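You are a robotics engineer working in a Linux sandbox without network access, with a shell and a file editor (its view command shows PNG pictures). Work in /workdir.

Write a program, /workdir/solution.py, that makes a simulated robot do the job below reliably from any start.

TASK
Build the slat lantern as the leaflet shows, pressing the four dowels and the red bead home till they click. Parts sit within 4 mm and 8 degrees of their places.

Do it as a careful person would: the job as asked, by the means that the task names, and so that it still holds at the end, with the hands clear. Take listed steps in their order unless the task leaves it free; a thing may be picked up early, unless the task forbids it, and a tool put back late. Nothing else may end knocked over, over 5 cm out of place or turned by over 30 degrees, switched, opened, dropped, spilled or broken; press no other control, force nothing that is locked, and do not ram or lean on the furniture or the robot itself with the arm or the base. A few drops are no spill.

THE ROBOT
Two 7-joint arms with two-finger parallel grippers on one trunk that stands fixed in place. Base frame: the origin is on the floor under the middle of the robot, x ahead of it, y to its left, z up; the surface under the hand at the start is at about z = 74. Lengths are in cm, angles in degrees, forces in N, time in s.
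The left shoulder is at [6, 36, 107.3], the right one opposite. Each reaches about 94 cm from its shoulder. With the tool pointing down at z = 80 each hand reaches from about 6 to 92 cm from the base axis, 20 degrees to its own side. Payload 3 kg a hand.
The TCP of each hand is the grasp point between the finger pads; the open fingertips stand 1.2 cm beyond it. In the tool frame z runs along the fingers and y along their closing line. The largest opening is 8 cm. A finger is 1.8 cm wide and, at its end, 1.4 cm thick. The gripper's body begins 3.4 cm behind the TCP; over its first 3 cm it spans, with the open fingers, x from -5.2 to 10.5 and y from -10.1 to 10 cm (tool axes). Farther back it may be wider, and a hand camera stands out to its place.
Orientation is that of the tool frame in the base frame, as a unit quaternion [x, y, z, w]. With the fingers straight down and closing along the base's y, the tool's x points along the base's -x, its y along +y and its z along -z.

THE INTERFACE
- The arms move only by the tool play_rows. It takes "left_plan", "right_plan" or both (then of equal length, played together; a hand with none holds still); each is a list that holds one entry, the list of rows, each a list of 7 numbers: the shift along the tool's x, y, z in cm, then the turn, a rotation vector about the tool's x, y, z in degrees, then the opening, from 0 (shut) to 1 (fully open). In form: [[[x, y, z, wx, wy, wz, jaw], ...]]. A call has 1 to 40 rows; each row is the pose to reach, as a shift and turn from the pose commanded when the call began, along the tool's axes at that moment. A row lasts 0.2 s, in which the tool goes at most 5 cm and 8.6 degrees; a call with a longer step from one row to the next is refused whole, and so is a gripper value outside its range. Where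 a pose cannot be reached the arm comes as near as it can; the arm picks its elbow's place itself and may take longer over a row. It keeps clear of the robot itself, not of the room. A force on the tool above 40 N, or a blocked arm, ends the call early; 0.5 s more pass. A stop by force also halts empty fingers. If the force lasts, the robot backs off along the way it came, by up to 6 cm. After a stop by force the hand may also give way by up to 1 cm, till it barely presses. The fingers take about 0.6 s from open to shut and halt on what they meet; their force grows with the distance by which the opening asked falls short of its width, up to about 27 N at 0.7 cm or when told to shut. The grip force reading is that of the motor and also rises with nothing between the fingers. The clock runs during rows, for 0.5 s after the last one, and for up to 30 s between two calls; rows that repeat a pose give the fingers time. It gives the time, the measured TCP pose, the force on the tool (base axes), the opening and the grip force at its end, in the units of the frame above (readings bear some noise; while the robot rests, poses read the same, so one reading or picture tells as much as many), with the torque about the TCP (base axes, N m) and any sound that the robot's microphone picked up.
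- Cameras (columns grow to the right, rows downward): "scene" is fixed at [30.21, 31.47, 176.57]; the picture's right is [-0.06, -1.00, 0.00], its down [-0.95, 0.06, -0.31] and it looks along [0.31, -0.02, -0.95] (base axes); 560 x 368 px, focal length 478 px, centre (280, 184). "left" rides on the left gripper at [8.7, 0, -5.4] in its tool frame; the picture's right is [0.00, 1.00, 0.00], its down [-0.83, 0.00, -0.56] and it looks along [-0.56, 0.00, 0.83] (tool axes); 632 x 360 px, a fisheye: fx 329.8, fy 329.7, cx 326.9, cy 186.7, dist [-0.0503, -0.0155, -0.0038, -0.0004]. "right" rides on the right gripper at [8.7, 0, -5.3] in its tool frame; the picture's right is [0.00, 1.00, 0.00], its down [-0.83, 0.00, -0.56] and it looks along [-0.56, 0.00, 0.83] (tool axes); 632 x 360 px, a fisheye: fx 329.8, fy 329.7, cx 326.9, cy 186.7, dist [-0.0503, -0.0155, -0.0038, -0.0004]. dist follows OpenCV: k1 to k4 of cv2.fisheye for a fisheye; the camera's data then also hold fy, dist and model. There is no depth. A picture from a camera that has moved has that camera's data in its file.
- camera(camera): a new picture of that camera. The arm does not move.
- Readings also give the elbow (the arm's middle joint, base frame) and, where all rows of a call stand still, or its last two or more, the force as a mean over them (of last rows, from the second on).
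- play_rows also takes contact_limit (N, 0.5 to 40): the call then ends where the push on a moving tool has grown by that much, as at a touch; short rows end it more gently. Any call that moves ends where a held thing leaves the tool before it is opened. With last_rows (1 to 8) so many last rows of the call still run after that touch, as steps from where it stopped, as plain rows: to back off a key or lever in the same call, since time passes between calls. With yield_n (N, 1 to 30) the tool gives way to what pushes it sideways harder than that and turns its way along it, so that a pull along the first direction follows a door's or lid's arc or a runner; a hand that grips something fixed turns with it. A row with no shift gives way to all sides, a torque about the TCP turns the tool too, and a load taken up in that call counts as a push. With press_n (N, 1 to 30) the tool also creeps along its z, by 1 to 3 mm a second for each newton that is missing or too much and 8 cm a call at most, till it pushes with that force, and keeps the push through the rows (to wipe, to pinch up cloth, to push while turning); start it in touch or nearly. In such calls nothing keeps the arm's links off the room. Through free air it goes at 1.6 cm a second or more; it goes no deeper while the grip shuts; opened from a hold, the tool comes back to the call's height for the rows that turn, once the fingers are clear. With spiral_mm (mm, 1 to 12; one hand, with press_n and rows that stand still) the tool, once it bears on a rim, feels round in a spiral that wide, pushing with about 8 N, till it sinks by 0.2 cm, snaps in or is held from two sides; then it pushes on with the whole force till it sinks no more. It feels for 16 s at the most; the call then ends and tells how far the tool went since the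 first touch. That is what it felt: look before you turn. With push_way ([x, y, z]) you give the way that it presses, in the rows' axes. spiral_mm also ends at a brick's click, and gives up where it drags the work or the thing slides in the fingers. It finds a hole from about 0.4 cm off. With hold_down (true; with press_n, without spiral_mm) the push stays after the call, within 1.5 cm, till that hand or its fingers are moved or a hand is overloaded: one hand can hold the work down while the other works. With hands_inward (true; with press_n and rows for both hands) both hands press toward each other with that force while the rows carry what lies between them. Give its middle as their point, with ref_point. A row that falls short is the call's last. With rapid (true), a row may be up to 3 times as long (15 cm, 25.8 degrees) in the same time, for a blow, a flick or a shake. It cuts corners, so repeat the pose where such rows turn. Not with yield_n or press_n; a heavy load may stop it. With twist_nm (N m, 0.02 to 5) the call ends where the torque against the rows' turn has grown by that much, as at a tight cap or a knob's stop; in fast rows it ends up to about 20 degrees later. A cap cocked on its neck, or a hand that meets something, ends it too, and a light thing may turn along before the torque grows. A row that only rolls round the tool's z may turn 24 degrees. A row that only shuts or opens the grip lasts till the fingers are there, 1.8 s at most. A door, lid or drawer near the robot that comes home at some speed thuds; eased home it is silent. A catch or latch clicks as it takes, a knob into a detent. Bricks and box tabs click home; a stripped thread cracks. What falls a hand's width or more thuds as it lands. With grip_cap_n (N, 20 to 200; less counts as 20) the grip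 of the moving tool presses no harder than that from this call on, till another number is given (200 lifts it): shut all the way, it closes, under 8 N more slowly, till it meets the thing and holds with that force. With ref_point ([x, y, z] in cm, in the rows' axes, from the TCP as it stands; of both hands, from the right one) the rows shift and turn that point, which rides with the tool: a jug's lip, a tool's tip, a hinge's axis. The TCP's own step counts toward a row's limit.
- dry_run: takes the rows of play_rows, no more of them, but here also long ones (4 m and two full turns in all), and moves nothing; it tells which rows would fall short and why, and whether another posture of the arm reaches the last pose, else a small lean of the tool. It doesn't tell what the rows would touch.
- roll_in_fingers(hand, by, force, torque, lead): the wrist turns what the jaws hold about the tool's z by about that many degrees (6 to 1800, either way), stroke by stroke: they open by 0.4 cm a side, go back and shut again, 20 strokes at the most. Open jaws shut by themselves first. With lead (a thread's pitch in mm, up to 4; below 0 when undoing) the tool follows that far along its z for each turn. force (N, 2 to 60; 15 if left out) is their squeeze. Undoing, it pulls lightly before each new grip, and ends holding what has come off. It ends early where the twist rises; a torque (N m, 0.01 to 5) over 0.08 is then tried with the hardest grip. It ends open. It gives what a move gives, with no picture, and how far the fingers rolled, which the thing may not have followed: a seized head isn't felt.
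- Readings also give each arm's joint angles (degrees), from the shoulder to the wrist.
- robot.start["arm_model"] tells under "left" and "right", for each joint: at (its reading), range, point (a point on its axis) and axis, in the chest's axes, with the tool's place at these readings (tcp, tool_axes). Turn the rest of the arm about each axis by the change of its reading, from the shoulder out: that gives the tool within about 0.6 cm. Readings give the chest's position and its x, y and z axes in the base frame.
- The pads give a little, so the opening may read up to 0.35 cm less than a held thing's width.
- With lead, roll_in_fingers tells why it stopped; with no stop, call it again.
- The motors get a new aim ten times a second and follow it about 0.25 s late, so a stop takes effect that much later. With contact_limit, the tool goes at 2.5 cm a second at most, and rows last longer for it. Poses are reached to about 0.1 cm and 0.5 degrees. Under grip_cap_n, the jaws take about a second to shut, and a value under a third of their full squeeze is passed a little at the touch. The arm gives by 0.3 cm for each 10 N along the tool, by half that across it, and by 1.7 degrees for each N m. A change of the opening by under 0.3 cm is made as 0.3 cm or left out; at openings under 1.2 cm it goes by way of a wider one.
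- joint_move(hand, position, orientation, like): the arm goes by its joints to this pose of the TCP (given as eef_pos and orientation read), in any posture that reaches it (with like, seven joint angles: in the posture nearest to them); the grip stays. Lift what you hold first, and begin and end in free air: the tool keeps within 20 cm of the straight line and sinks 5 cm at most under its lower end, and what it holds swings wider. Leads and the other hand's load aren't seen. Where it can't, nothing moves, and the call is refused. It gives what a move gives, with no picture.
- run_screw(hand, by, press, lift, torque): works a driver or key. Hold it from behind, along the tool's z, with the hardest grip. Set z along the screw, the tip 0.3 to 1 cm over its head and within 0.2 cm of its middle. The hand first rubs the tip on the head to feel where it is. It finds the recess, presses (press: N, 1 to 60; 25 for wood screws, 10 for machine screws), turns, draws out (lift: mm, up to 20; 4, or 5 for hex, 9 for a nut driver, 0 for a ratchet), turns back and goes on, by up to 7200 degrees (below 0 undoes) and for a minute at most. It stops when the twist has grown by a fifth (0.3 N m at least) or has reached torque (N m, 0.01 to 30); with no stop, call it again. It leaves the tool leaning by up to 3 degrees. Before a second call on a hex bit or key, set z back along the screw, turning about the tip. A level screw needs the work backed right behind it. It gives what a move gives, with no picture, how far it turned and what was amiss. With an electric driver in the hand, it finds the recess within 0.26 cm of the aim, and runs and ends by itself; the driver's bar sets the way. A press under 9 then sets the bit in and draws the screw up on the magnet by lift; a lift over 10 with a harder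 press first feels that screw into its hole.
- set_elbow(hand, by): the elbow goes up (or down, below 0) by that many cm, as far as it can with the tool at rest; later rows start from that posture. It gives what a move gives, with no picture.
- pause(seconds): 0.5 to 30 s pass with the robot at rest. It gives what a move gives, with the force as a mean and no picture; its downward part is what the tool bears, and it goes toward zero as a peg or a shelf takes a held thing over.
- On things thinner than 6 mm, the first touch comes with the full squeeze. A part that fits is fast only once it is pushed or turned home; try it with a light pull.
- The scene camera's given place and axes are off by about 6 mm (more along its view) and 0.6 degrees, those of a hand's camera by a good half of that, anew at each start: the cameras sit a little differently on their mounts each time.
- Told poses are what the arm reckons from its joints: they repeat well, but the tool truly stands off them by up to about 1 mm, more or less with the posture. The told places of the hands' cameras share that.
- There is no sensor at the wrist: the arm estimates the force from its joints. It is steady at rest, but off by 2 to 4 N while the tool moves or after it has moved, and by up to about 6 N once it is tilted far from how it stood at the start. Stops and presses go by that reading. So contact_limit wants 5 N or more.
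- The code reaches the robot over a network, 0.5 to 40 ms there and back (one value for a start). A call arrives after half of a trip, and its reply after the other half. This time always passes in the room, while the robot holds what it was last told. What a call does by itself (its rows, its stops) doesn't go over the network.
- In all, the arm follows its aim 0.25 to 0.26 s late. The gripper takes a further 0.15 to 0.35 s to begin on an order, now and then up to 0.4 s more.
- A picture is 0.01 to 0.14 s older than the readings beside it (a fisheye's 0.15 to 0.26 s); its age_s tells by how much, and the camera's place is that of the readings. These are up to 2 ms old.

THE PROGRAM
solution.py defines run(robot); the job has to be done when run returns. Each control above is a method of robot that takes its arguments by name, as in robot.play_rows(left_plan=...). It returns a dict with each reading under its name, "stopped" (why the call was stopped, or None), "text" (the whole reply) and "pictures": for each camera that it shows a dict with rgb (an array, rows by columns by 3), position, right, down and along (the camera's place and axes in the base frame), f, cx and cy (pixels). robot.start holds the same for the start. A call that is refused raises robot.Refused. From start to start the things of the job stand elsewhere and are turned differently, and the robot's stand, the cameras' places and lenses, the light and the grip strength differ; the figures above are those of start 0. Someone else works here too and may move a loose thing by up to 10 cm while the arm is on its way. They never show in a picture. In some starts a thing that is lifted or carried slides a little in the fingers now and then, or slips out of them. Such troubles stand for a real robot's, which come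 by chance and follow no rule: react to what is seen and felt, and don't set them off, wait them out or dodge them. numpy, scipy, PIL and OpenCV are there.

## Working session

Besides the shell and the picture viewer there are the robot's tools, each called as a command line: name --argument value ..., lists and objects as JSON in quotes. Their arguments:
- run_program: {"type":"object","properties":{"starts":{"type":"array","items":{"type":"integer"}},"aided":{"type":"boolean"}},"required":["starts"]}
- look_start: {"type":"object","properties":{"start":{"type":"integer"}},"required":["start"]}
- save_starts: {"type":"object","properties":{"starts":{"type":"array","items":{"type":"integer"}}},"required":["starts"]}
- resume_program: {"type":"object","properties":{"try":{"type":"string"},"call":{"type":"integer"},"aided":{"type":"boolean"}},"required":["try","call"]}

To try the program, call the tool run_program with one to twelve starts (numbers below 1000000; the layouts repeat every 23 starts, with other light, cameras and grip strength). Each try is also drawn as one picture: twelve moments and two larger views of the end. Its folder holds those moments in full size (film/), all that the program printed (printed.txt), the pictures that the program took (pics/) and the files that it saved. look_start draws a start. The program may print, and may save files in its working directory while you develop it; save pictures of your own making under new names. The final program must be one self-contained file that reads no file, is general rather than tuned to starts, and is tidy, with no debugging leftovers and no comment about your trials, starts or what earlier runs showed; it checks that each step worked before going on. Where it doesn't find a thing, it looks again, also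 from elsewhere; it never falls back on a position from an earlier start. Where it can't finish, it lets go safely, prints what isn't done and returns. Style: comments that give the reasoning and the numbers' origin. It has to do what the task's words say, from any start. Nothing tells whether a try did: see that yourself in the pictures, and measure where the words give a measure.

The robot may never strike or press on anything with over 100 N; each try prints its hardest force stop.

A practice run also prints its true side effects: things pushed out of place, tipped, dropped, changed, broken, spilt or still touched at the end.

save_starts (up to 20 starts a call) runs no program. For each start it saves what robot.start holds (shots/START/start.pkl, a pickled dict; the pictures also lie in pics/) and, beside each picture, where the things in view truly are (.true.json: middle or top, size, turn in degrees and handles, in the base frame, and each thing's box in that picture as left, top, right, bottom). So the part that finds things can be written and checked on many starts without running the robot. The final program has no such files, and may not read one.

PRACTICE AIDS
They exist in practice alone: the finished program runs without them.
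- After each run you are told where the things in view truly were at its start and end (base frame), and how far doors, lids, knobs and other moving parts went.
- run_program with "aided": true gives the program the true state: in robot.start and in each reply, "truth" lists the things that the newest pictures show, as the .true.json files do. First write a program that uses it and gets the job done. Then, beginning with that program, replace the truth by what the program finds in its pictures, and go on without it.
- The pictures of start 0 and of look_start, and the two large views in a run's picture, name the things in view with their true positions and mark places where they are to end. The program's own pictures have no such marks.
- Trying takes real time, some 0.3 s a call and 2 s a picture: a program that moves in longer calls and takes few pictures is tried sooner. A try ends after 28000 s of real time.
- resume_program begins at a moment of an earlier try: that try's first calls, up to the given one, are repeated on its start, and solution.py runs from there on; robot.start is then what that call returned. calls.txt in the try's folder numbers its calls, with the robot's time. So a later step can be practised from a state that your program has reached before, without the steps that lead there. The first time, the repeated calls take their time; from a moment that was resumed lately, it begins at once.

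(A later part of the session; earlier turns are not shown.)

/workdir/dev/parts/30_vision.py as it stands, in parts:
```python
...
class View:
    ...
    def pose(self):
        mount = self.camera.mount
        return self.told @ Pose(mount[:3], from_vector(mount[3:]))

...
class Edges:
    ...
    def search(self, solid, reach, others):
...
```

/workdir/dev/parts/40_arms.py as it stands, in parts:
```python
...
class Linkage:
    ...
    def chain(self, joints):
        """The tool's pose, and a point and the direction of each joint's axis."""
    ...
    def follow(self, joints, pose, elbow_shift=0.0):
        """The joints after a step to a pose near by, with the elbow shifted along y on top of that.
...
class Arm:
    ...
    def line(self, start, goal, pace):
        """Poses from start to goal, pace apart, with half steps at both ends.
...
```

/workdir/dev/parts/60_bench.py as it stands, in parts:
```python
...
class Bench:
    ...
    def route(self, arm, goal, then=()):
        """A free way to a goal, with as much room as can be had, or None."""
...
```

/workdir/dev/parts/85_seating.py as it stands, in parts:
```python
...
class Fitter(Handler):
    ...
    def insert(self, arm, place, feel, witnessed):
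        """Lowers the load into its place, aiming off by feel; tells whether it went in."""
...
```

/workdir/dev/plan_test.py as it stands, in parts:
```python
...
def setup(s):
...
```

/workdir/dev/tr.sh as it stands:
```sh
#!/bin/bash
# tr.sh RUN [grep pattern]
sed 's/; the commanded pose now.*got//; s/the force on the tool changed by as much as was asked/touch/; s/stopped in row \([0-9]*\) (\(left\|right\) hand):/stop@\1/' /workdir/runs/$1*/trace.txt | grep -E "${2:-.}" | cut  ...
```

```bash
cd /workdir; dev/tr.sh 018_start5 . 200 | awk -F'[][]' '$2>=201 && $2<=284' | grep -E 'lower|down|drag|refit'; echo; dev/tr.sh 018_start2 . 220 | awk -F'[][]' '$2>=120 && $2<=150'; ls runs/018_start2/*.jpg | tail -5
```

```text
[201] refit green slat 1.00 [ 0.03 -0.    0.  ] -0.15
[205] refit red slat 1.00 [-0.02 -0.    0.  ] -0.06
[206] down None [-0.04  0.04 -0.02] [ 1.5  0.9 -1.1] [  5.5  59.4 -20.8  74.7  23.3  49.8  68.5]
[207] lower stop@10 touch [0.04 0.08 0.52] [ 1.7  1.3 -0.6] 0.00
[208] drag None [ 0. -3.  0.] [1.8 1.3 0.3]
[211] refit red slat 0.00 [0. 0. 0.] 0.00
[241] refit red slat 1.00 [-0.04  0.02  0.  ] -0.00
[242] down None [-0.05  0.04  0.04] [0.6 0.7 0.9] [-156.8  -71.3  130.1   71.9   55.6   61.6   56.7]
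[243] lower stop@12 touch [0.01 0.02 0.48] [0.9 1.2 0.6] 0.00
[244] drag None [ 0. -3.  0.] [0.4 1.5 4.3]
[247] refit red slat 0.00 [0. 0. 0.] 0.00
[278] refit red slat 1.00 [-0.01 -0.04  0.  ] -0.05
[279] down None [ 0.02  0.04 -0.07] [ 1.2  0.8 -0.1] [-154.9  -72.4  128.2   71.9   57.6   62.6   57.7]
[280] lower stop@11 touch [ 0.03 -0.07  0.48] [0.9 0.4 0. ] 0.00
[281] drag None [ 0. -3.  0.] [ 1.5  0.9 -0.6]
[284] refit red slat 0.00 [0. 0. 0.] 0.00

[120] travel right 2 None [73.6  -9.46 91.01] [ 16.1  37.8   4.   90.   13.5  45.6 -67.1] [ 30.69 -28.3  127.2 ]
[121] refit base 0.81 [0.17 0.04 0.  ] 0.16
[122] register 0.94 [-0.33 -0.55 -0.14 -0.53  0.29  0.44]
[122] load dowel 0.85 (0.13,0.06,-0.20 r[ 0.   0.8 -0. ])
[122] aim [-0.07  0.02  0.27] [-0.49 -1.05  0.21] [13.6 46.5  4.3 84.  -6.9 38.   8.6]
[124] lower stop@9 touch [0.   0.   0.98] [ 1.2 -0.4 -1.7] 0.80
[125] press 30 {'spiral_mm': 3} stop@8 it sank and bears again, or is held from two sides; the commanded pose is now the measured one True [78.73 13.89 83.91] [ 0.2 -0.2  2.1] (-4.33,-4.48,0.80 r[  -0.5   -0.5 -104.5])
[128] refit base 0.87 [-0.26 -0.04  0.  ] -0.15
[128] sits dowel 0.81 (-0.02,-0.00,0.00 r[0. 0. 0.])
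[128] ===== dowel : build dowel left [79.45 -4.52 74.4 ] 20 0 2.30 (4.30,-4.30,0.95 r[  -0.   -0. -105.])
[131] travel left 2 None [77.34 -3.38 89.52] [22.6 51.4  8.7 73.2 -9.9 35.9  4.9] [ 33.01  23.41 120.6 ]
[132] refit rack 0.76 [-0.02  0.04  0.  ] 0.09
[133] down None [-0.06 -0.01  0.  ] [ 1.  -1.  -1.6] [ 24.2  63.1   7.6  60.7 -10.3  37.    4.6]
[134] gripped dowel 0.80 [ 1.1 -1.  -1.3] (2.85,0.00,8.58 r[  -0.1 -160.3   -0.5])
[135] lifted None 0.80 [ 0.6 -1.  -2.3]
[137] travel left 5 None [78.16 22.43 86.22] [ 6.7 40.2  4.1 98.5 -5.2 22.   1.3] [ 32.4   32.29 126.09]
[139] travel right 2 None [73.05 -0.9  91.  ] [ 20.6  43.2   6.7  81.3   9.1  47.7 -57.9] [ 31.5  -25.42 124.7 ]
[140] refit base 0.68 [-0.    0.03  0.  ] -0.30
[141] register 0.89 [-0.01 -0.48 -0.2  -0.48  0.16  0.59]
[141] load dowel 0.81 (0.05,-0.00,-0.06 r[ 0.3 -0.3  0. ])
[141] aim [0.07 0.06 0.09] [-0.31  0.24 -0.38] [ 6.7 40.2  4.1 98.5 -5.2 22.   1.3]
[143] lower stop@11 touch [0.05 0.03 0.82] [ 2.1 -1.  -2. ] 0.80
[144] press 30 {'spiral_mm': 3} None False [78.55 22.61 84.05] [-0.5  0.8  6.7] (4.41,-4.63,0.94 r[   0.    -0.  -105.7])
[145] refit base 0.61 [0.07 0.04 0.  ] -0.61
[146] register 0.90 [ 0.23 -0.51 -0.15 -0.59 -0.28  0.88]
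[146] load dowel 0.82 (-0.55,-0.19,0.19 r[-1.2  5.1  0. ])
[146] in (-0.38,-0.02,0.19 r[-1.1  5.2 -0.1]) 5.28
[148] refit base 0.28 [-1.01 -0.36  0.  ] 6.52
[148] TROUBLE the base isn't where it was
[149] travel left 3 None [57.92 35.72 97.08] [ -1.1   2.8   1.3 131.    0.3  46.5   0.3] [ 15.8   36.01 138.5 ]
runs/018_start2/s0128_sits_dowel.jpg
runs/018_start2/s0132_over_dowel.jpg
runs/018_start2/s0141_aim_dowel.jpg
runs/018_start2/s0146_aim_dowel.jpg
runs/018_start2/s0148_nobase.jpg
```

```bash
cd /workdir; for s in 12 ; do echo "#### $s"; dev/tr.sh 018_start$s '=====|TROUBLE|posture|DOUBT|gone|again|missing|drag|press|lifted' 170 | tail -50; done; grep -l leant runs/018*/replies.txt
```

```text
#### 12
[118] lifted None 0.78 [-0.4  1.9 -1.6]
[127] press 30 {'spiral_mm': 3} None False [70.11 12.1  84.18] [-4.6  1.1  6.7] (-4.27,4.03,0.96 r[   0.5    0.4 -120.7])
[137] press 30 {} None False [70.34 12.04 86.5 ] [-5.9  2.1 29.9] None
[143] ===== dowel : build dowel left [ 79.53 -12.23  74.4 ] 36 0 2.30 (4.30,4.30,0.95 r[  -0.   -0. -105.])
[151] lifted None 0.70 [-0.5  1.3 -1.3]
[160] press 30 {'spiral_mm': 3} stop@8 it sank and bears again, or is held from two sides; the commanded pose is now the measured one True [69.33 20.65 82.41] [-3.2  1.5 
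[163] ===== red slat : build red slat left [63.2  41.89 74.  ] 0 0 3.30 (0.00,-4.30,2.40 r[  0.   0. 180.])
[167] posture [ 23.1  17.7 -12.3 127.8   7.   34.8   6.4] [-0.85 -0.23  0.85  0.38  0.03 -0.5   0.02] [ 22.59  30.8  134.91]
[173] lifted None 1.74 [-1.9 -2.  -1.7]
[183] ===== red slat : shift green slat left [78.24 42.87 74.  ] 0 0 3.30 (58.00,-11.10,74.00 r[ -0.  -0. -90.])
[190] lifted None 1.74 [-0.7 -0.7 -1.2]
[198] ===== red slat : slide red slat left [80.16 49.18 74.  ] 0 0 0.00 [ 0. -6.  0.]
[206] drag None [ 0. -3.  0.] [-1.8 -1.3  1.7]
[209] TROUBLE the red slat isn't where it was
[223] posture [-28.8  -5.   48.4 118.1   4.1  65.3  17.3] [ 4.02  0.55 -3.8  -0.03 -0.73 -0.05  0.07] [ 11.29  31.92 139.28]
[233] gone red slat [80.07 46.35 74.  ] 0.00
[233] again red slat [80.44 48.8  74.  ]
[233] missing [] []
[233] ===== red slat : slide red slat left [80.44 48.8  74.  ] 0 0 0.00 [ 0. -5.  0.]
[236] posture [ 32.3   3.1 -21.9 121.4   1.3  55.8  99.6] [-2.59  0.1   2.67 -0.06 -0.21 -0.02  0.32] [ 15.61  33.61 138.4 ]
[243] drag None [ 0. -3.  0.] [-1.7  1.2  2.5]
[249] drag None [ 0.   -2.59  0.  ] [-1.5 -0.1  1.9]
[252] ===== red slat : build red slat left [80.27 43.82 74.  ] 0 0 3.30 (0.00,4.30,2.40 r[0. 0. 0.])
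[255] posture [ 11.4  27.1  -9.  120.6   7.8  32.8 -23.5] [-1.93 -0.17  2.    0.15 -1.43 -0.25  1.04] [ 27.5  33.  131.7]
[261] lifted None 1.74 [-2.   0.4 -0.6]
[269] ===== orange slat : build orange slat left [75.3  32.98 74.  ] 0 0 3.30 (-4.30,0.00,3.90 r[ 0.  0. 90.])
[276] lifted None 1.74 [-1.3 -1.5  0.5]
[285] ===== orange slat : build orange slat left [58.09 15.14 74.  ] 0 0 3.30 (4.30,-0.00,3.90 r[ -0.  -0. -90.])
[292] lifted None 1.74 [-0.6 -1.1 -0.1]
[300] ===== yellow slat : build yellow slat left [76.1  37.66 74.  ] 0 0 3.30 (-0.00,-4.30,5.40 r[  0.   0. 180.])
[307] lifted None 1.74 [-1.4 -0.8 -2.1]
[315] ===== yellow slat : slide yellow slat left [66.99 47.88 74.  ] 0 0 0.00 [ 0. -4.  0.]
[323] drag None [ 0. -3.  0.] [0.7 0.1 0.1]
[326] TROUBLE the yellow slat isn't where it was
[340] posture [-18.4  -4.3  38.2 118.1   3.2  65.4  18.1] [ 8.39  0.65 -8.23 -0.07 -0.75  0.11  0.23] [ 11.48  32.52 139.29]
[350] gone yellow slat [66.88 45.   74.  ] 0.00
[350] again yellow slat [66.53 48.16 74.  ]
[350] missing [] []
[350] ===== yellow slat : slide yellow slat left [66.53 48.16 74.  ] 0 0 0.00 [ 0. -5.  0.]
[352] posture [-59.3 -24.1  59.1 137.9  24.7  57.3 -16.3] [ 2.32  1.42 -1.95  0.37 -1.68 -0.83  1.29] [  7.52  24.61 137.91]
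[359] drag None [ 0. -3.  0.] [-1.3  0.4  0.6]
[362] TROUBLE the yellow slat isn't where it was
[365] posture [-99.6 -19.4  98.2 130.4  25.6  49.5 -18.1] [-0.02  0.07  0.07  0.13  0.05 -0.05  0.02] [ 16.    25.88 136.69]
[385] gone yellow slat [66.44 45.42 74.  ] 0.00
[385] again yellow slat [66.29 48.01 74.  ]
[385] missing [] []
[385] ===== yellow slat : slide yellow slat left [66.29 48.01 74.  ] 0 0 0.00 [ 0. -4.  0.]
[387] posture [-59.4 -24.1  59.3 137.6  24.4  57.5 -16. ] [ 1.13  0.65 -0.92  0.07 -0.88 -0.38  0.68] [  7.52  24.6  137.89]
[394] drag None [ 0. -3.  0.] [ 0.  -1.   3.8]
[397] TROUBLE the yellow slat isn't where it was
runs/018_start5/replies.txt
```

```bash
cd /workdir; python3 - <<'E'
import re
def show(run,calls):
    t=open(f'runs/{run}/replies.txt').read()
    for c in calls:
        m=re.search(r'^\[%d\] (.*?)(?=^\[\d+\] )'%c,t,re.S|re.M)
        s=m.group(1)
        print(c,' | '.join(l for l in s.split('\n') if re.search('left_eef|left_wrist|left_ft|stopp|play_rows|heard|time_s|left_orient',l))[:420])
show('018_start5',[206,207,208,242,243,244,279,280,281])
show('018_start12',[204,205,206,241,242,243,247,248,249])
E
grep -n -B12 leant runs/018_start5/replies.txt | grep -E '^\d*|leant|\[' | grep -E 'leant|^[0-9]+-\[|left_elbow' | cut -c1-250 | head -20
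```

```text
206 play_rows {'contact_limit': 10.0} | time_s: 506.8 | left_eef_pos: [78.75, 48.44, 77.28] | left_orientation: [-0.704, 0.71, -0.001, 0.003] | left_wrist_force: [1.5, 0.9, -1.1] | left_ft_torque: [-0.07, -0.02, -0.03]
207 play_rows {'contact_limit': 5.0} | time_s: 509.3 | left_eef_pos: [78.83, 48.48, 76.72] | left_orientation: [-0.704, 0.71, -0.001, -0.002] | left_wrist_force: [1.7, 1.3, -0.6] | left_ft_torque: [0.01, 0.01, -0.03] | stopped in row 10 (left hand): the force on the tool changed by as much as was asked; the commanded pose now lies on the row's line, as far along as the tool got
208 play_rows {} | time_s: 512.0 | left_eef_pos: [78.8, 45.41, 76.54] | left_orientation: [-0.704, 0.71, -0.001, -0.002] | left_wrist_force: [1.8, 1.3, 0.3] | left_ft_torque: [-0.19, 0.22, -0.11]
242 play_rows {'contact_limit': 10.0} | time_s: 590.4 | left_eef_pos: [78.76, 47.87, 77.34] | left_orientation: [-0.704, 0.71, 0.001, -0.002] | left_wrist_force: [0.6, 0.7, 0.9] | left_ft_torque: [0.01, -0.06, 0.03]
243 play_rows {'contact_limit': 5.0} | time_s: 593.3 | left_eef_pos: [78.82, 47.85, 76.68] | left_orientation: [-0.704, 0.71, 0.001, -0.002] | left_wrist_force: [0.9, 1.2, 0.6] | left_ft_torque: [-0.13, -0.09, 0.09] | stopped in row 12 (left hand): the force on the tool changed by as much as was asked; the commanded pose now lies on the row's line, as far along as the tool got
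244 play_rows {} | time_s: 596.0 | left_eef_pos: [78.84, 44.72, 76.69] | left_orientation: [-0.704, 0.71, 0.001, -0.001] | left_wrist_force: [0.4, 1.5, 4.3] | left_ft_torque: [-0.08, 0.19, 0.02]
279 play_rows {'contact_limit': 10.0} | time_s: 671.1 | left_eef_pos: [78.84, 46.6, 77.23] | left_orientation: [0.708, -0.706, -0.002, 0.003] | left_wrist_force: [1.2, 0.8, -0.1] | left_ft_torque: [-0.03, 0.04, 0.01]
280 play_rows {'contact_limit': 5.0} | time_s: 673.8 | left_eef_pos: [78.85, 46.49, 76.68] | left_orientation: [0.708, -0.706, 0.0, 0.0] | left_wrist_force: [0.9, 0.4, 0.0] | left_ft_torque: [-0.04, 0.01, 0.03] | stopped in row 11 (left hand): the force on the tool changed by as much as was asked; the commanded pose now lies on the row's line, as far along as the tool got
281 play_rows {} | time_s: 676.5 | left_eef_pos: [78.81, 43.51, 76.5] | left_orientation: [0.708, -0.706, 0.0, 0.0] | left_wrist_force: [1.5, 0.9, -0.6] | left_ft_torque: [-0.13, 0.12, -0.14]
204 play_rows {'contact_limit': 10.0} | time_s: 475.1 | left_eef_pos: [80.13, 49.07, 77.31] | left_orientation: [-0.707, 0.707, 0.001, 0.002] | left_wrist_force: [-2.0, -1.1, 1.2] | left_ft_torque: [0.11, -0.13, -0.17]
205 play_rows {'contact_limit': 5.0} | time_s: 478.0 | left_eef_pos: [80.11, 49.07, 76.7] | left_orientation: [-0.704, 0.71, 0.001, 0.001] | left_wrist_force: [-0.9, -1.0, 0.6] | left_ft_torque: [0.16, -0.04, -0.06] | stopped in row 12 (left hand): the force on the tool changed by as much as was asked; the commanded pose now lies on the row's line, as far along as the tool got
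206 play_rows {} | time_s: 480.7 | left_eef_pos: [80.08, 46.03, 76.67] | left_orientation: [-0.704, 0.71, 0.001, 0.002] | left_wrist_force: [-1.8, -1.3, 1.7] | left_ft_torque: [0.08, -0.06, -0.22]
241 play_rows {'contact_limit': 10.0} | time_s: 566.3 | left_eef_pos: [80.32, 48.69, 77.3] | left_orientation: [-0.703, 0.711, -0.002, 0.0] | left_wrist_force: [-1.2, -0.1, 0.7] | left_ft_torque: [0.19, -0.09, -0.04]
242 play_rows {'contact_limit': 5.0} | time_s: 569.5 | left_eef_pos: [80.33, 48.68, 76.69] | left_orientation: [-0.703, 0.711, -0.002, 0.001] | left_wrist_force: [-2.0, -0.7, 1.1] | left_ft_torque: [0.02, -0.15, 0.03] | stopped in row 13 (left hand): the force on the tool changed by as much as was asked; the commanded pose now lies on the row's line, as far along as the tool got
243 play_rows {} | time_s: 572.3 | left_eef_pos: [80.29, 45.72, 76.67] | left_orientation: [-0.703, 0.711, -0.002, 0.001] | left_wrist_force: [-1.7, 1.2, 2.5] | left_ft_torque: [-0.16, 0.01, -0.05]
247 play_rows {'contact_limit': 10.0} | time_s: 579.1 | left_eef_pos: [80.37, 46.18, 77.3] | left_orientation: [-0.706, 0.708, 0.002, -0.001] | left_wrist_force: [-1.2, 0.1, 0.9] | left_ft_torque: [-0.15, -0.1, -0.16]
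248 play_rows {'contact_limit': 5.0} | time_s: 582.0 | left_eef_pos: [80.33, 46.21, 76.7] | left_orientation: [-0.706, 0.708, -0.002, 0.001] | left_wrist_force: [-0.8, -0.9, 0.7] | left_ft_torque: [0.19, -0.04, -0.11] | stopped in row 12 (left hand): the force on the tool changed by as much as was asked; the commanded pose now lies on the row's line, as far along as the tool got
249 play_rows {} | time_s: 584.6 | left_eef_pos: [80.29, 43.59, 76.68] | left_orientation: [-0.705, 0.709, -0.002, 0.001] | left_wrist_force: [-1.5, -0.1, 1.9] | left_ft_torque: [0.11, 0.02, -0.13]
5013-left_elbow: [13.29, 43.8, 138.22]
5023:the left forearm leant on something, up to 106 N
5038-left_elbow: [13.29, 43.8, 138.22]
5049:the left forearm leant on something, up to 20 N
5065-left_elbow: [13.29, 43.8, 138.22]
5076:the left forearm leant on something, up to 15 N
5092-left_elbow: [13.29, 43.8, 138.22]
5103:the left forearm leant on something, up to 21 N
5119-left_elbow: [13.29, 43.8, 138.22]
5130:the left forearm leant on something, up to 18 N
5146-left_elbow: [13.29, 43.8, 138.22]
5157:the left forearm leant on something, up to 26 N
5171-left_elbow: [13.29, 43.8, 138.22]
5182:the left forearm leant on something, up to 17 N
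5195-left_elbow: [13.01, 42.99, 138.4]
5204:the left forearm leant on something, up to 17 Ngrep: warning: stray \ before d
```

View /workdir/runs/018_start2/s0146_aim_dowel.jpg

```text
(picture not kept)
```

View /workdir/runs/018_start2/s0148_nobase.jpg

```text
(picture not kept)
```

```bash
cd /workdir; dev/tr.sh 018_start8 . 220 | tail -32 | head -16; cat > dev/rep.py <<'E'
import re,sys
run=sys.argv[1];t=open(f'/workdir/runs/{run}/replies.txt').read()+'[99999] '
pat=sys.argv[3] if len(sys.argv)>3 else 'left'
a,b=(sys.argv[2].split('-')+[None])[:2]
for c in range(int(a),int(b or a)+1):
    m=re.search(r'^\[%d\] (.*?)(?=^\[\d+\] )'%c,t,re.S|re.M)
    if not m: continue
    L=m.group(1).split('\n');o=[L[0]]
    for l in L[1:]:
        if re.match(r'(left|right)_',l):
            if re.match(pat+r'_(eef|wrist|width|finger'+('|joint|elbow' if len(sys.argv)>4 else '')+')',l): o.append(l.split('_',1)[1].replace('wrist_force','F').replace('eef_pos','p').replace('finger_force','ff'))
        elif l and not re.match('chest|picture|It is shown',l): o.append(l.replace('the commanded pose now lies on the row\'s line, as far along as the tool got','').replace('the force on the tool changed by as much as was asked','touch'))
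    print(c,' | '.join(o)[:400])
E
python3 dev/rep.py 018_start8 44-52
```

```text
[75] travel left 3 None [60.08 -0.37 99.02] [ 27.7  22.3   7.1 100.5  -3.1  57.4  21.2] [ 22.9   26.   133.41]
[78] travel right 2 None [ 58.   -12.27 100.04] [ 30.5   8.5  -6.2 118.6   1.2  53.2  23.8] [ 17.51 -30.31 137.31]
[80] travel right 3 None [ 75.94 -16.29 101.99] [21.8 39.6 -9.7 67.5  7.4 78.1 12. ] [ 31.   -27.5  126.39]
[82] travel right 2 None [64.02  1.71 96.09] [ 30.7  31.3   2.8  90.6  -1.5  58.1 -21.2] [ 26.02 -23.69 130.01]
[84] travel right 3 None [66.03 -6.27 97.02] [ 36.   27.1 -11.3  96.6   6.2  56.9  52.5] [ 24.4  -24.63 131.79]
[86] missing ['shade'] []
[86] TROUBLE no shade is to be found
[87] travel left 2 None [57.98 35.75 97.03] [  8.6   2.9  -8.3 131.1   0.5  46.    0. ] [ 15.81  35.72 138.51]
[89] travel left 3 None [ 72.02  37.61 101.97] [  7.4  29.1 -11.2  84.    5.2  77.6  -4.6] [ 28.39  34.69 130.99]
[91] travel left 2 None [70.02 21.76 95.06] [ 10.1  25.7   2.8 101.3  -1.5  53.  -56.6] [ 26.72  31.9  132.21]
[93] travel left 2 None [67.95 15.67 93.94] [ 23.4  25.9  -5.8 102.9   3.2  51.1  16. ] [ 25.8   28.31 132.1 ]
[95] travel left 3 None [70.04  9.7  95.01] [ 32.8  32.8 -12.8  90.6   8.5  57.8  72.5] [ 27.11  24.59 129.49]
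[97] travel left 3 None [60.   -0.33 98.92] [ 33.6  22.1   0.4 100.7  -0.4  57.3  19.4] [ 22.19  25.1  133.53]
[100] travel right 2 None [ 57.92 -12.26  99.99] [ 34.6   8.5 -10.2 118.9   1.6  52.9  23.3] [ 17.31 -30.   137.41]
[102] travel right 3 None [ 75.95 -16.37 101.93] [ 24.2  40.1 -13.6  67.3  10.2  78.4  10.6] [ 31.   -26.9  126.31]
[104] travel right 2 None [64.09  1.77 95.99] [ 34.   31.6  -1.2  90.1   0.5  58.5 -21.8] [ 25.6  -22.89 129.9 ]
44 play_rows {'contact_limit': 10.0} | time_s: 119.5 | p: [75.91, 26.98, 82.04] | F: [0.2, 0.9, 0.4] | width: 3.26 | ff: 0.0 | left joints allow a turn about the tool's z of: [240.0, -130.0]
45 camera {'camera': 'left'} | taken
46 play_rows {'contact_limit': 10.0} | time_s: 123.5 | p: [75.91, 26.96, 75.46] | F: [-0.4, -0.3, -0.1] | width: 3.26 | ff: 0.0 | left joints allow a turn about the tool's z of: [250.0, -130.0]
47 play_rows {'grip_cap_n': 200} | time_s: 125.2 | p: [75.91, 26.99, 75.47] | F: [0.5, -0.5, -0.6] | width: 1.74 | ff: 43.2 | left joints allow a turn about the tool's z of: [250.0, -130.0]
48 play_rows {} | time_s: 127.3 | p: [75.88, 26.97, 80.44] | F: [-0.8, 0.0, -1.1] | width: 1.74 | ff: 43.3 | left joints allow a turn about the tool's z of: [250.0, -130.0]
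49 play_rows {} | time_s: 130.7 | p: [62.52, -2.23, 87.5] | F: [0.2, 0.6, 0.5] | width: 1.74 | ff: 42.9 | left joints allow a turn about the tool's z of: [270.0, -110.0]
50 play_rows {'contact_limit': 10.0} | time_s: 135.7 | p: [62.52, -2.3, 78.47] | F: [-1.3, -0.3, 1.4] | width: 1.74 | ff: 42.6 | left joints allow a turn about the tool's z of: [270.0, -110.0]
51 camera {'camera': 'left'} | taken
52 play_rows {} | time_s: 136.6 | p: [62.48, -2.39, 78.6] | F: [-1.5, 0.7, -0.8] | width: 1.74 | ff: 43.5 | left joints allow a turn about the tool's z of: [270.0, -110.0]
```

```bash
cd /workdir; dev/tr.sh 018_start5 . 220 | awk -F'[][]' '$2>=284 && $2<=310' | grep -E 'travel left|posture'; python3 dev/rep.py 018_start5 294-298 left j; dev/tr.sh 018_start10 '=====|TROUBLE|posture|DOUBT|gone|again|missing|drag|press|lifted' 150 | tail -22
```

```text
[285] travel left 3 None [57.8  35.67 96.98] [-100.2  -16.1   99.4  130.7   21.4   48.7  -15. ] [ 15.8   27.51 137.31]
[287] travel left 3 None [ 71.75  37.86 101.99] [-139.8  -42.2  122.    83.6   32.7   83.6  -20.1] [ 29.19  25.58 127.79]
[289] travel left 2 None [69.85 21.78 95.02] [-129.3  -33.5  135.7  100.7   27.3   57.1  -74.1] [ 24.63  22.3  130.39]
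[291] travel left 2 None [67.81 15.83 94.04] [-115.6  -39.9  125.   100.8   37.5   59.9   -4.4] [ 22.4   17.38 128.5 ]
[293] travel left 3 None [69.81  9.79 94.95] [-112.5  -50.   119.4   89.4   46.    68.    52.9] [ 22.88  13.99 124.5 ]
[295] travel left 3 None [59.76 -0.22 99.03] [-99.4 -33.9 124.6 100.   31.2  62.8  -0.3] [ 16.19  15.89 130.9 ]
[308] posture [-95.5  17.  111.8 131.6 -19.1  56.2  23.7] [ 3.23  2.03 -2.92 -0.16 -2.37  0.61  1.82] [ 13.01  42.99 138.4 ]
294 camera {'camera': 'left'} | taken
295 play_rows {} | time_s: 703.0 | p: [59.76, -0.22, 99.03] | F: [0.9, 1.0, 0.3] | width: 0.0 | ff: 21.6 | joint angles: [-99.4, -33.9, 124.6, 100.0, 31.2, 62.8, -0.3] | elbow: [16.19, 15.89, 130.9] | left joints allow a turn about the tool's z of: [220.0, -130.0] | stops so far: 1, the hardest at 40 N
296 camera {'camera': 'left'} | taken
297 play_rows {} | time_s: 706.1 | p: [54.17, 24.16, 102.97] | F: [2.0, 1.9, -0.9] | width: 0.0 | ff: 21.1 | joint angles: [-93.4, 18.6, 110.0, 131.5, -21.1, 56.8, 25.0] | elbow: [13.29, 43.8, 138.22] | left joints allow a turn about the tool's z of: [260.0, -100.0] | the left forearm leant on something, up to 106 N | stops so far: 2, the hardest at 40 N | stopped in row 13 (left hand): the arm was bl
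298 play_rows {} | time_s: 709.4 | p: [54.17, 24.17, 102.97] | F: [2.0, 1.9, -0.8] | width: 0.0 | ff: 21.1 | joint angles: [-93.4, 18.6, 110.0, 131.5, -21.1, 56.8, 25.0] | elbow: [13.29, 43.8, 138.22] | right joints allow a turn about the tool's z of: [90.0, -230.0] | the left forearm leant on something, up to 20 N | stops so far: 2, the hardest at 40 N
[150] ===== red slat : build red slat left [61.44 43.37 74.  ] 0 0 3.30 (0.00,-4.30,2.40 r[  0.   0. 180.])
[154] posture [  2.3  13.6  17.8 135.7  23.3  -7.  -27.9] [-0.93  0.03  0.59  0.32 -2.06 -0.47  1.52] [ 20.92  32.9  136.21]
[160] lifted None 1.76 [ 2.1 -1.1 -2.7]
[170] ===== red slat : build red slat left [76.59 45.34 74.  ] 0 0 3.30 (0.00,4.30,2.40 r[  0.   0. 180.])
[178] lifted None 1.76 [ 1.1 -0.3 -0.6]
[187] ===== orange slat : build orange slat left [75.67 31.92 74.  ] 0 0 3.30 (-4.30,0.00,3.90 r[ 0.  0. 90.])
[194] lifted stop@6 the held thing left the tool; the commanded pose is now the measured one 0.00 [ 1.2  0.  -1.4]
[194] TROUBLE the orange slat has slipped out of the fingers
[217] missing ['orange slat'] [('orange slat', array([76.27, 34.  , 74.  ]))]
[217] ===== orange slat : build orange slat left [58.9  16.68 74.  ] 0 2 3.30 (-4.30,0.00,3.90 r[ 0.  0. 90.])
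[225] lifted None 1.73 [ 1.  -1.1 -1. ]
[235] ===== orange slat : build orange slat left [76.27 34.   74.  ] 0 -2 2.30 (4.30,-0.00,3.90 r[ 0.  0. 90.])
[242] lifted None 1.44 [ 0.4 -0.4 -0.7]
[269] TROUBLE the orange slat doesn't go in
[283] posture [-19.8  -4.1  39.8 117.9   3.   65.2  18.6] [ 8.58  0.87 -8.35 -0.19 -1.07 -0.09  0.63] [ 11.61  32.39 139.3 ]
[293] missing [] []
[302] TROUBLE the orange slat hasn't stayed where it was put
[305] posture [  9.7   3.3  -9.3 130.7   0.9  46.5  -0.5] [-6.88  0.02  6.98 -0.15 -0.53  0.15  0.38] [ 16.01  35.71 138.41]
[317] posture [-30.3  -4.8  50.1 117.6   4.   65.6  17.5] [ 3.55  0.72 -3.27 -0.43 -0.87  0.26  0.12] [ 11.39  31.9  139.2 ]
[327] missing [] []
[327] ===== orange slat : build orange slat left [59.3   9.67 74.  ] 0 0 3.30 (4.30,-0.00,3.90 r[ 0.  0. 90.])
[332] TROUBLE the orange slat isn't where it was
```

```bash
cd /workdir; cat > /tmp/t1.py <<'E'
import sys; sys.path.insert(0,'/workdir/dev')
from plan_test import *
P=setup(5);A=P.left
A.joints=np.array([-99.4, -33.9, 124.6, 100.0, 31.2, 62.8, -0.3]);A.pose=A.linkage.chain(A.joints)[0];A.width=0
print(A.pose.pos, A.linkage.limits)
w=P.route(A,A.rest);print([ (x.pos if isinstance(x,Pose) else x) for x in w])
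j=A.joints
for a,b in zip([A.pose]+w,w):
    for p in A.line(a,b,3.5):
        j=A.linkage.follow(j,p);print(p.pos,j.round(0),A.linkage.chain(j)[1][3])
E
python3 /tmp/t1.py; dev/tr.sh 018_start8 '=====|TROUBLE|lifted|gripped' 200 | head -20; cat runs/018_start8/printed.txt
```

```text
[59.753 -0.209 99.025] [[-164.  164.]
 [ -99.   99.]
 [-164.  164.]
 [   6.  174.]
 [-164.  164.]
 [ -33.  179.]
 [-209.  119.]]
[array([ 59.753,  -0.209, 103.   ]), array([ 52.,  34., 103.]), array([ 52.,  34., 103.])]
[ 59.753  -0.209 100.019] [-99. -33. 124.  99.  31.  64.   0.] [ 16.084  16.174 131.219]
[ 59.753  -0.209 102.006] [-98. -32. 123.  98.  29.  66.   1.] [ 15.867  16.729 131.757]
[ 59.753  -0.209 103.   ] [-98. -31. 123.  98.  29.  67.   1.] [ 15.796  16.977 131.979]
[ 59.401   1.346 103.   ] [-97. -29. 121. 101.  28.  66.   1.] [ 15.33   17.742 132.726]
[ 58.696   4.456 103.   ] [-94. -26. 118. 106.  26.  63.   1.] [ 14.51   19.415 134.123]
[ 57.991   7.566 103.   ] [-91. -22. 115. 112.  23.  61.   1.] [ 13.845  21.312 135.402]
[ 57.286  10.676 103.   ] [-88. -18. 110. 116.  20.  59.   2.] [ 13.315  23.498 136.578]
[ 56.581  13.786 103.   ] [-84. -13. 105. 121.  15.  57.   4.] [ 12.963  26.123 137.648]
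[ 55.877  16.896 103.   ] [-78.  -7.  98. 125.   9.  55.   7.] [ 12.975  29.59  138.562]
[ 55.172  20.005 103.   ] [-63.   5.  82. 129.  -5.  53.  16.] [ 15.046  35.724 138.687]
[ 54.467  23.115 103.   ] [-92. -22. 105. 132.  27.  52.  -9.] [ 14.568  22.546 135.805]
[ 53.762  26.225 103.   ] [-66.  -8.  75. 136.  12.  53.  -2.] [ 12.359  30.69  138.898]
[ 53.057  29.335 103.   ] [-50. -30.  56. 135.  34.  58. -20.] [  3.677  22.484 136.95 ]
[ 52.352  32.445 103.   ] [-59. -26.  60. 137.  27.  59. -17.] [  6.872  23.69  137.547]
[ 52.  34. 103.] [-61. -25.  60. 138.  25.  58. -17.] [  7.578  24.185 137.715]
[ 52.  34. 103.] [-61. -25.  60. 137.  25.  58. -17.] [  7.609  24.207 137.722]
[ 52.  34. 103.] [-61. -25.  60. 137.  25.  58. -17.] [  7.609  24.207 137.722]
[25] ===== tea light : build tea light left [69.59 -5.22 74.  ] 0 0 5.26 (0.00,0.00,2.40 r[  -0.   -0. -105.])
[32] gripped tea light 3.46 [-1.5 -0.4 -0.3] (-0.02,0.00,1.96 r[   0.  -179.9    0.1])
[33] lifted None 3.46 [ 0.4 -0.2 -2.4]
[41] ===== shade : shift blue slat left [75.9  26.99 74.  ] 0 0 3.30 (62.50,-2.30,74.00 r[0. 0. 0.])
[47] gripped blue slat 1.74 [ 0.5 -0.5 -0.6] (0.02,0.00,1.46 r[ -0.1 179.9   0. ])
[48] lifted None 1.74 [-0.8  0.  -1.1]
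[56] ===== shade : build shade left [59.99 13.25 74.  ] 0 0 7.30 (0.00,0.00,2.40 r[  -0.   -0. -105.])
[61] gripped shade 5.86 [0.4 0.  0.5] (-0.00,0.00,5.40 r[ -0.  180.    0.4])
[62] lifted None 5.86 [ 0.   1.  -2.8]
[63] TROUBLE the left hand was stopped on its way (stop@5 the held thing left the tool; the commanded pose is now the measured one)
[86] TROUBLE no shade is to be found
[108] TROUBLE no shade is to be found
[132] TROUBLE no shade is to be found
the left hand was stopped on its way (stopped in row 5 (left hand): the held thing left the tool; the commanded pose is now the measured one)
no shade is to be found
no shade is to be found
no shade is to be found
open: ['shade', 'dowel', 'red slat', 'orange slat', 'yellow slat', 'green slat', 'blue slat', 'roof', 'bead']
```

```bash
cd /workdir; python3 dev/rep.py 018_start12 125-143 | grep -v camera | sed 's/| left joints allow[^|]*//' | cut -c1-420;  dev/tr.sh 018_start12 'press|push|sits dowel' 60; python3 dev/rep.py 018_start8 62-63| sed 's/| left joints allow[^|]*//'; grep -h -A30 'spiral_mm' runs/018_start5/replies.txt | grep -iE 'felt|sank|went|spiral|slid|gave' | cut -c1-300
```

```text
125 play_rows {'contact_limit': 10.0} | time_s: 283.1 | p: [69.84, 12.1, 86.18] | F: [-0.1, 1.0, -1.2] | width: 0.78 | ff: 32.2 
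126 play_rows {'contact_limit': 7.0} | time_s: 285.4 | p: [69.83, 12.06, 84.83] | F: [-1.0, 0.8, -2.6] | width: 0.78 | ff: 31.9 | stopped in row 9 (left hand): touch; 
127 play_rows {'press_n': 30, 'push_way': [0.45477133302283373, -0.008373495059657912, 0.8905688739458171], 'spiral_mm': 3} | time_s: 302.5 | p: [70.11, 12.1, 84.18] | F: [-4.6, 1.1, 6.7] | width: 0.76 | ff: 32.2 | the left tool went since the first touch: [0.26, 0.02, -0.5]
130 play_rows {} | time_s: 304.9 | p: [70.11, 12.1, 84.18] | F: [-0.1, -0.1, -1.8] | width: 1.57 | ff: 0.1 
131 play_rows {} | time_s: 306.8 | p: [67.43, 13.45, 89.5] | F: [0.5, -0.1, -1.2] | width: 1.57 | ff: 0.1 
132 play_rows {} | time_s: 308.3 | p: [67.43, 13.45, 89.5] | F: [0.4, -0.3, -1.2] | width: 0.0 | ff: 24.8 
133 play_rows {} | time_s: 311.5 | p: [70.03, 12.19, 92.88] | F: [-1.3, 0.1, 0.2] | width: 0.0 | ff: 24.6 
135 play_rows {'contact_limit': 10.0} | time_s: 314.7 | p: [70.1, 12.15, 88.33] | F: [-2.0, -2.2, 0.1] | width: 0.0 | ff: 25.0 
136 play_rows {'contact_limit': 7.0} | time_s: 317.6 | p: [70.06, 12.06, 86.6] | F: [-1.0, -0.3, -0.1] | width: 0.0 | ff: 24.7 | stopped in row 11 (left hand): touch; 
137 play_rows {'press_n': 30, 'push_way': [-0.002233246151352455, -0.001736969228829687, 0.999995997766754]} | time_s: 319.7 | p: [70.34, 12.04, 86.5] | F: [-5.9, 2.1, 29.9] | width: 0.0 | ff: 25.0 
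138 play_rows {} | time_s: 320.9 | p: [70.35, 12.04, 86.5] | F: [-6.8, 2.2, 31.7] | width: 0.0 | ff: 25.3 
139 play_rows {} | time_s: 322.0 | p: [70.37, 12.04, 86.5] | F: [-7.6, 2.7, 33.5] | width: 0.0 | ff: 24.6 
140 play_rows {} | time_s: 323.1 | p: [70.38, 12.03, 86.49] | F: [-9.0, 3.4, 37.0] | width: 0.0 | ff: 25.9 
141 play_rows {} | time_s: 324.4 | p: [70.5, 11.98, 86.52] | F: [-1.8, -1.0, 3.6] | width: 0.64 | ff: 0.1 | stops so far: 1, the hardest at 41 N | stopped in row 3 (left hand): the force on the tool passed its limit at 41 N (the readings are from after the stop); the commanded pose is now the measured one
142 play_rows {} | time_s: 326.3 | p: [70.03, 12.19, 92.77] | F: [-1.3, -1.3, -0.1] | width: 0.0 | ff: 0.0 | stops so far: 1, the hardest at 41 N
[89] press 30 {'spiral_mm': 3} stop@8 it sank and bears agai
[92] sits dowel 0.85 (0.14,-0.02,0.00 r[0. 0. 0.])
[108] press 30 {'spiral_mm': 3} stop@8 it sank and bears aga
[111] sits dowel 0.85 (0.20,0.01,0.00 r[0. 0. 0.])
[127] press 30 {'spiral_mm': 3} None False [70.11 12.1  84.1
[137] press 30 {} None False [70.34 12.04 86.5 ] [-5.9  2.1 
[138] push [ 0.31 -0.09  0.15] [-6.8  2.2 31.7]
[139] push [ 0.33 -0.09  0.15] [-7.6  2.7 33.5]
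[140] push [ 0.34 -0.1   0.14] [-9.   3.4 37. ]
[143] sits dowel 0.97 (0.35,0.09,0.00 r[0. 0. 0.])
[160] press 30 {'spiral_mm': 3} stop@8 it sank and bears aga
[163] sits dowel 0.64 (0.02,-0.02,0.00 r[0. 0. 0.])
62 play_rows {} | time_s: 156.9 | p: [59.94, 13.35, 84.38] | F: [0.0, 1.0, -2.8] | width: 5.86 | ff: 16.7 
63 play_rows {} | time_s: 158.8 | p: [65.94, 13.74, 86.08] | F: [0.8, 0.2, -0.4] | width: 3.88 | ff: 0.1 | stopped in row 5 (left hand): the held thing left the tool; the commanded pose is now the measured one
[71] play_rows {'press_n': 30, 'push_way': [0.21764990580263757, 0.002087941537636945, 0.9760246713092037], 'spiral_mm': 3}
the left tool went since the first touch: [-0.08, 0.2, -0.55]
[99] play_rows {'press_n': 30, 'push_way': [0.3406831819972367, 0.0003739244672576053, 0.9401780840270267], 'spiral_mm': 3}
the left tool went since the first touch: [0.25, 0.09, -0.49]
[127] play_rows {'press_n': 30, 'push_way': [0.45480242930195547, 0.0022749717127858032, 0.8905894535669876], 'spiral_mm': 3}
the left tool went since the first touch: [0.1, 0.17, -0.42]
[156] play_rows {'press_n': 30, 'push_way': [0.5871115654614601, 0.003973120419958426, 0.809496277950382], 'spiral_mm': 3}
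the left tool went since the first touch: [-0.24, -0.08, -0.47]
```

```bash
cd /workdir; dev/tr.sh 018_start14 . 200 | awk -F'[][]' '$2>=150' | grep -E '=====|TROUBLE|aim|lower|in \(|load|gripped' | head -50; ls runs/018_start14/*.jpg | tail -32 | head -12
```

```text
[151] lower stop@11 touch [ 0.08 -0.09  0.54] [-0.2 -0.8  0.6] 0.00
[154] ===== dowel : build dowel left [ 79.46 -12.43  74.4 ] 36 0 2.30 (4.30,4.30,0.95 r[  -0.   -0. -105.])
[161] gripped dowel 0.75 [-1.6  1.2  2.2] (5.26,0.00,7.52 r[   0.  -143.8    0. ])
[168] load dowel 0.88 (-0.01,-0.02,-0.12 r[-0.1 -0.2 -0. ])
[168] aim [0.14 0.02 0.14] [ 0.17  0.18 -0.45] [ 21.1  31.   -7.8 126.7 -11.7 -14.   14.3]
[170] lower stop@9 touch [-0.05 -0.06  1.  ] [-0.1  1.1  0.6] 0.73
[174] ===== red slat : build red slat left [60.4  42.97 74.  ] 0 0 3.30 (0.00,-4.30,2.40 r[  0.   0. 180.])
[183] gripped red slat 1.74 [-1.  -0.1  0. ] (-0.00,0.00,1.45 r[ -0.6 179.8   0.5])
[186] load red slat 1.00 (0.10,0.15,-0.02 r[-0.1  0.2  0.1])
[186] aim [ 0.04 -0.16  0.06] [-0.34  0.34 -1.41] [ 13.5  47.6   4.8  76.4  -4.9  55.5 -68.1]
[188] lower None [ 0.04  0.03 -0.06] [-0.1 -0.4  0.1] 1.74
[189] load red slat 1.00 (0.00,-0.04,0.00 r[-0.1  0.1  0. ])
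[189] in (0.09,-0.01,6.54 r[ 0.   0.2 -0.3]) 0.18
[192] ===== red slat : build red slat left [73.9 44.8 74. ] 0 0 3.30 (0.00,4.30,2.40 r[  0.   0. 180.])
[198] gripped red slat 1.74 [-1.2 -1.   0.6] (-0.00,0.00,1.50 r[  0.  179.7  -0.2])
[201] load red slat 1.00 (0.17,0.12,-0.01 r[-0.3  0.1 -0.2])
[201] aim [-0.19  0.27  0.1 ] [-0.08 -0.64 -0.37] [ 14.5  34.2   5.3  99.8  -4.3  46.7 -66.7]
[203] lower stop@7 touch [ 0.01 -0.02  1.98] [-0.1 -1.   0.4] 1.74
[205] load red slat 0.97 (-0.03,0.01,-0.05 r[-0.3  3.2  0.1])
[205] aim [-0.13  0.29  0.06] [-3.2  -0.9  -0.42] [ 14.4  34.1   5.5 100.   -4.4  46.7 -66.7]
[207] load red slat 1.00 (-0.00,-0.03,-0.01 r[ 0.  -0.2  0.1])
[207] aim [-0.03  0.05 -0.05] [ 0.13 -0.11 -0.03] [ 12.1  33.    7.2 102.3  -1.8  43.6 -69.7]
[209] lower stop@6 touch [0.08 0.03 1.98] [-1.5 -0.8 -0.4] 1.74
[211] load red slat 1.00 (-0.06,0.00,0.03 r[-0.1  3.6  0. ])
[211] aim [ 0.04  0.12 -0.15] [-3.52 -0.18 -0.1 ] [ 12.1  32.9   7.2 102.4  -2.1  43.6 -69.4]
[213] load red slat 0.98 (-0.03,0.01,0.01 r[ 0.1 -0.5 -0.1])
[213] aim [-0.05 -0.05 -0.09] [ 0.35  0.28 -0.01] [  9.5  32.7   9.2 103.6   1.2  41.5 -72.8]
[215] lower stop@6 touch [ 0.02 -0.02  2.02] [-0.8  0.1 -0.3] 1.74
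[217] load red slat 0.98 (-0.01,-0.00,0.01 r[ 0.2  1.6 -0.1])
[217] aim [-0.01 -0.06 -0.13] [-1.23  0.42  0.04] [  9.3  32.6   9.4 103.8   1.1  41.4 -72.8]
[219] lower stop@7 touch [ 0.1  -0.05  2.13] [ 0.  -0.1  0.2] 1.74
[221] load red slat 0.97 (0.02,0.02,-0.02 r[-0.1 -0.1  0.1])
[221] aim [ 0.01 -0.08 -0.11] [-1.47  0.32 -0.26] [  9.6  32.6   9.2 103.6   0.7  41.7 -72. ]
[223] lower stop@6 touch [0.02 0.04 2.13] [-1.6 -1.5  1.3] 1.74
[225] load red slat 0.97 (-0.02,0.01,0.01 r[ 0.1  0.1 -0.1])
[225] aim [ 0.09 -0.05 -0.09] [-1.39  0.38 -0.37] [  9.4  32.5   9.4 103.9   0.8  41.4 -71.9]
[227] lower stop@6 touch [0.07 0.02 2.11] [-1.5 -0.8  0.4] 1.74
[228] TROUBLE the red slat doesn't go in
[254] load red slat 1.00 (-0.02,-0.03,0.00 r[0.  0.  0.1])
[256] lower stop@15 touch [0.07 0.05 0.38] [-0.4  0.  -0.1] 1.74
[259] ===== red slat : build red slat left [56.48 11.37 74.  ] 0 0 3.30 (0.00,4.30,2.40 r[  0.   0. 180.])
[264] gripped red slat 1.74 [-0.6 -1.   0.5] (-0.03,0.00,1.43 r[  0.  179.9  -0.6])
[267] load red slat 0.98 (0.05,0.14,-0.05 r[-0.2  0.3 -0.1])
[267] aim [-0.03  0.04  0.1 ] [-0.22 -0.14  0.33] [ 26.7  34.1  -8.5 100.5   6.7  46.3 -74.2]
[269] lower stop@8 touch [ 0.12 -0.05  1.97] [-1.  -0.9  0.5] 1.74
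[271] load red slat 1.00 (-0.09,0.00,0.00 r[-0.1  4.2 -0. ])
[271] aim [0.06 0.07 0.06] [-3.94 -0.61  0.81] [ 27.5  34.   -9.4 100.6   8.2  46.5 -75.7]
[273] load red slat 1.00 (0.00,-0.01,0.04 r[ 0.2 -0.2  0. ])
[273] aim [ 0.02 -0.08 -0.03] [ 0.02  0.31 -0.25] [ 25.2  33.1  -7.6 102.3  11.8  44.  -78.2]
[275] lower stop@7 touch [ 0.12 -0.01  1.82] [-0.8 -0.1  0.1] 1.74
runs/018_start14/s0130_over_dowel.jpg
runs/018_start14/s0139_aim_dowel.jpg
runs/018_start14/s0144_aim_dowel.jpg
runs/018_start14/s0149_over_dowel.jpg
runs/018_start14/s0154_sits_dowel.jpg
runs/018_start14/s0159_over_dowel.jpg
runs/018_start14/s0168_aim_dowel.jpg
runs/018_start14/s0174_sits_dowel.jpg
runs/018_start14/s0181_over_red_slat.jpg
runs/018_start14/s0186_aim_red_slat.jpg
runs/018_start14/s0189_aim_red_slat.jpg
runs/018_start14/s0192_sits_red_slat.jpg
```

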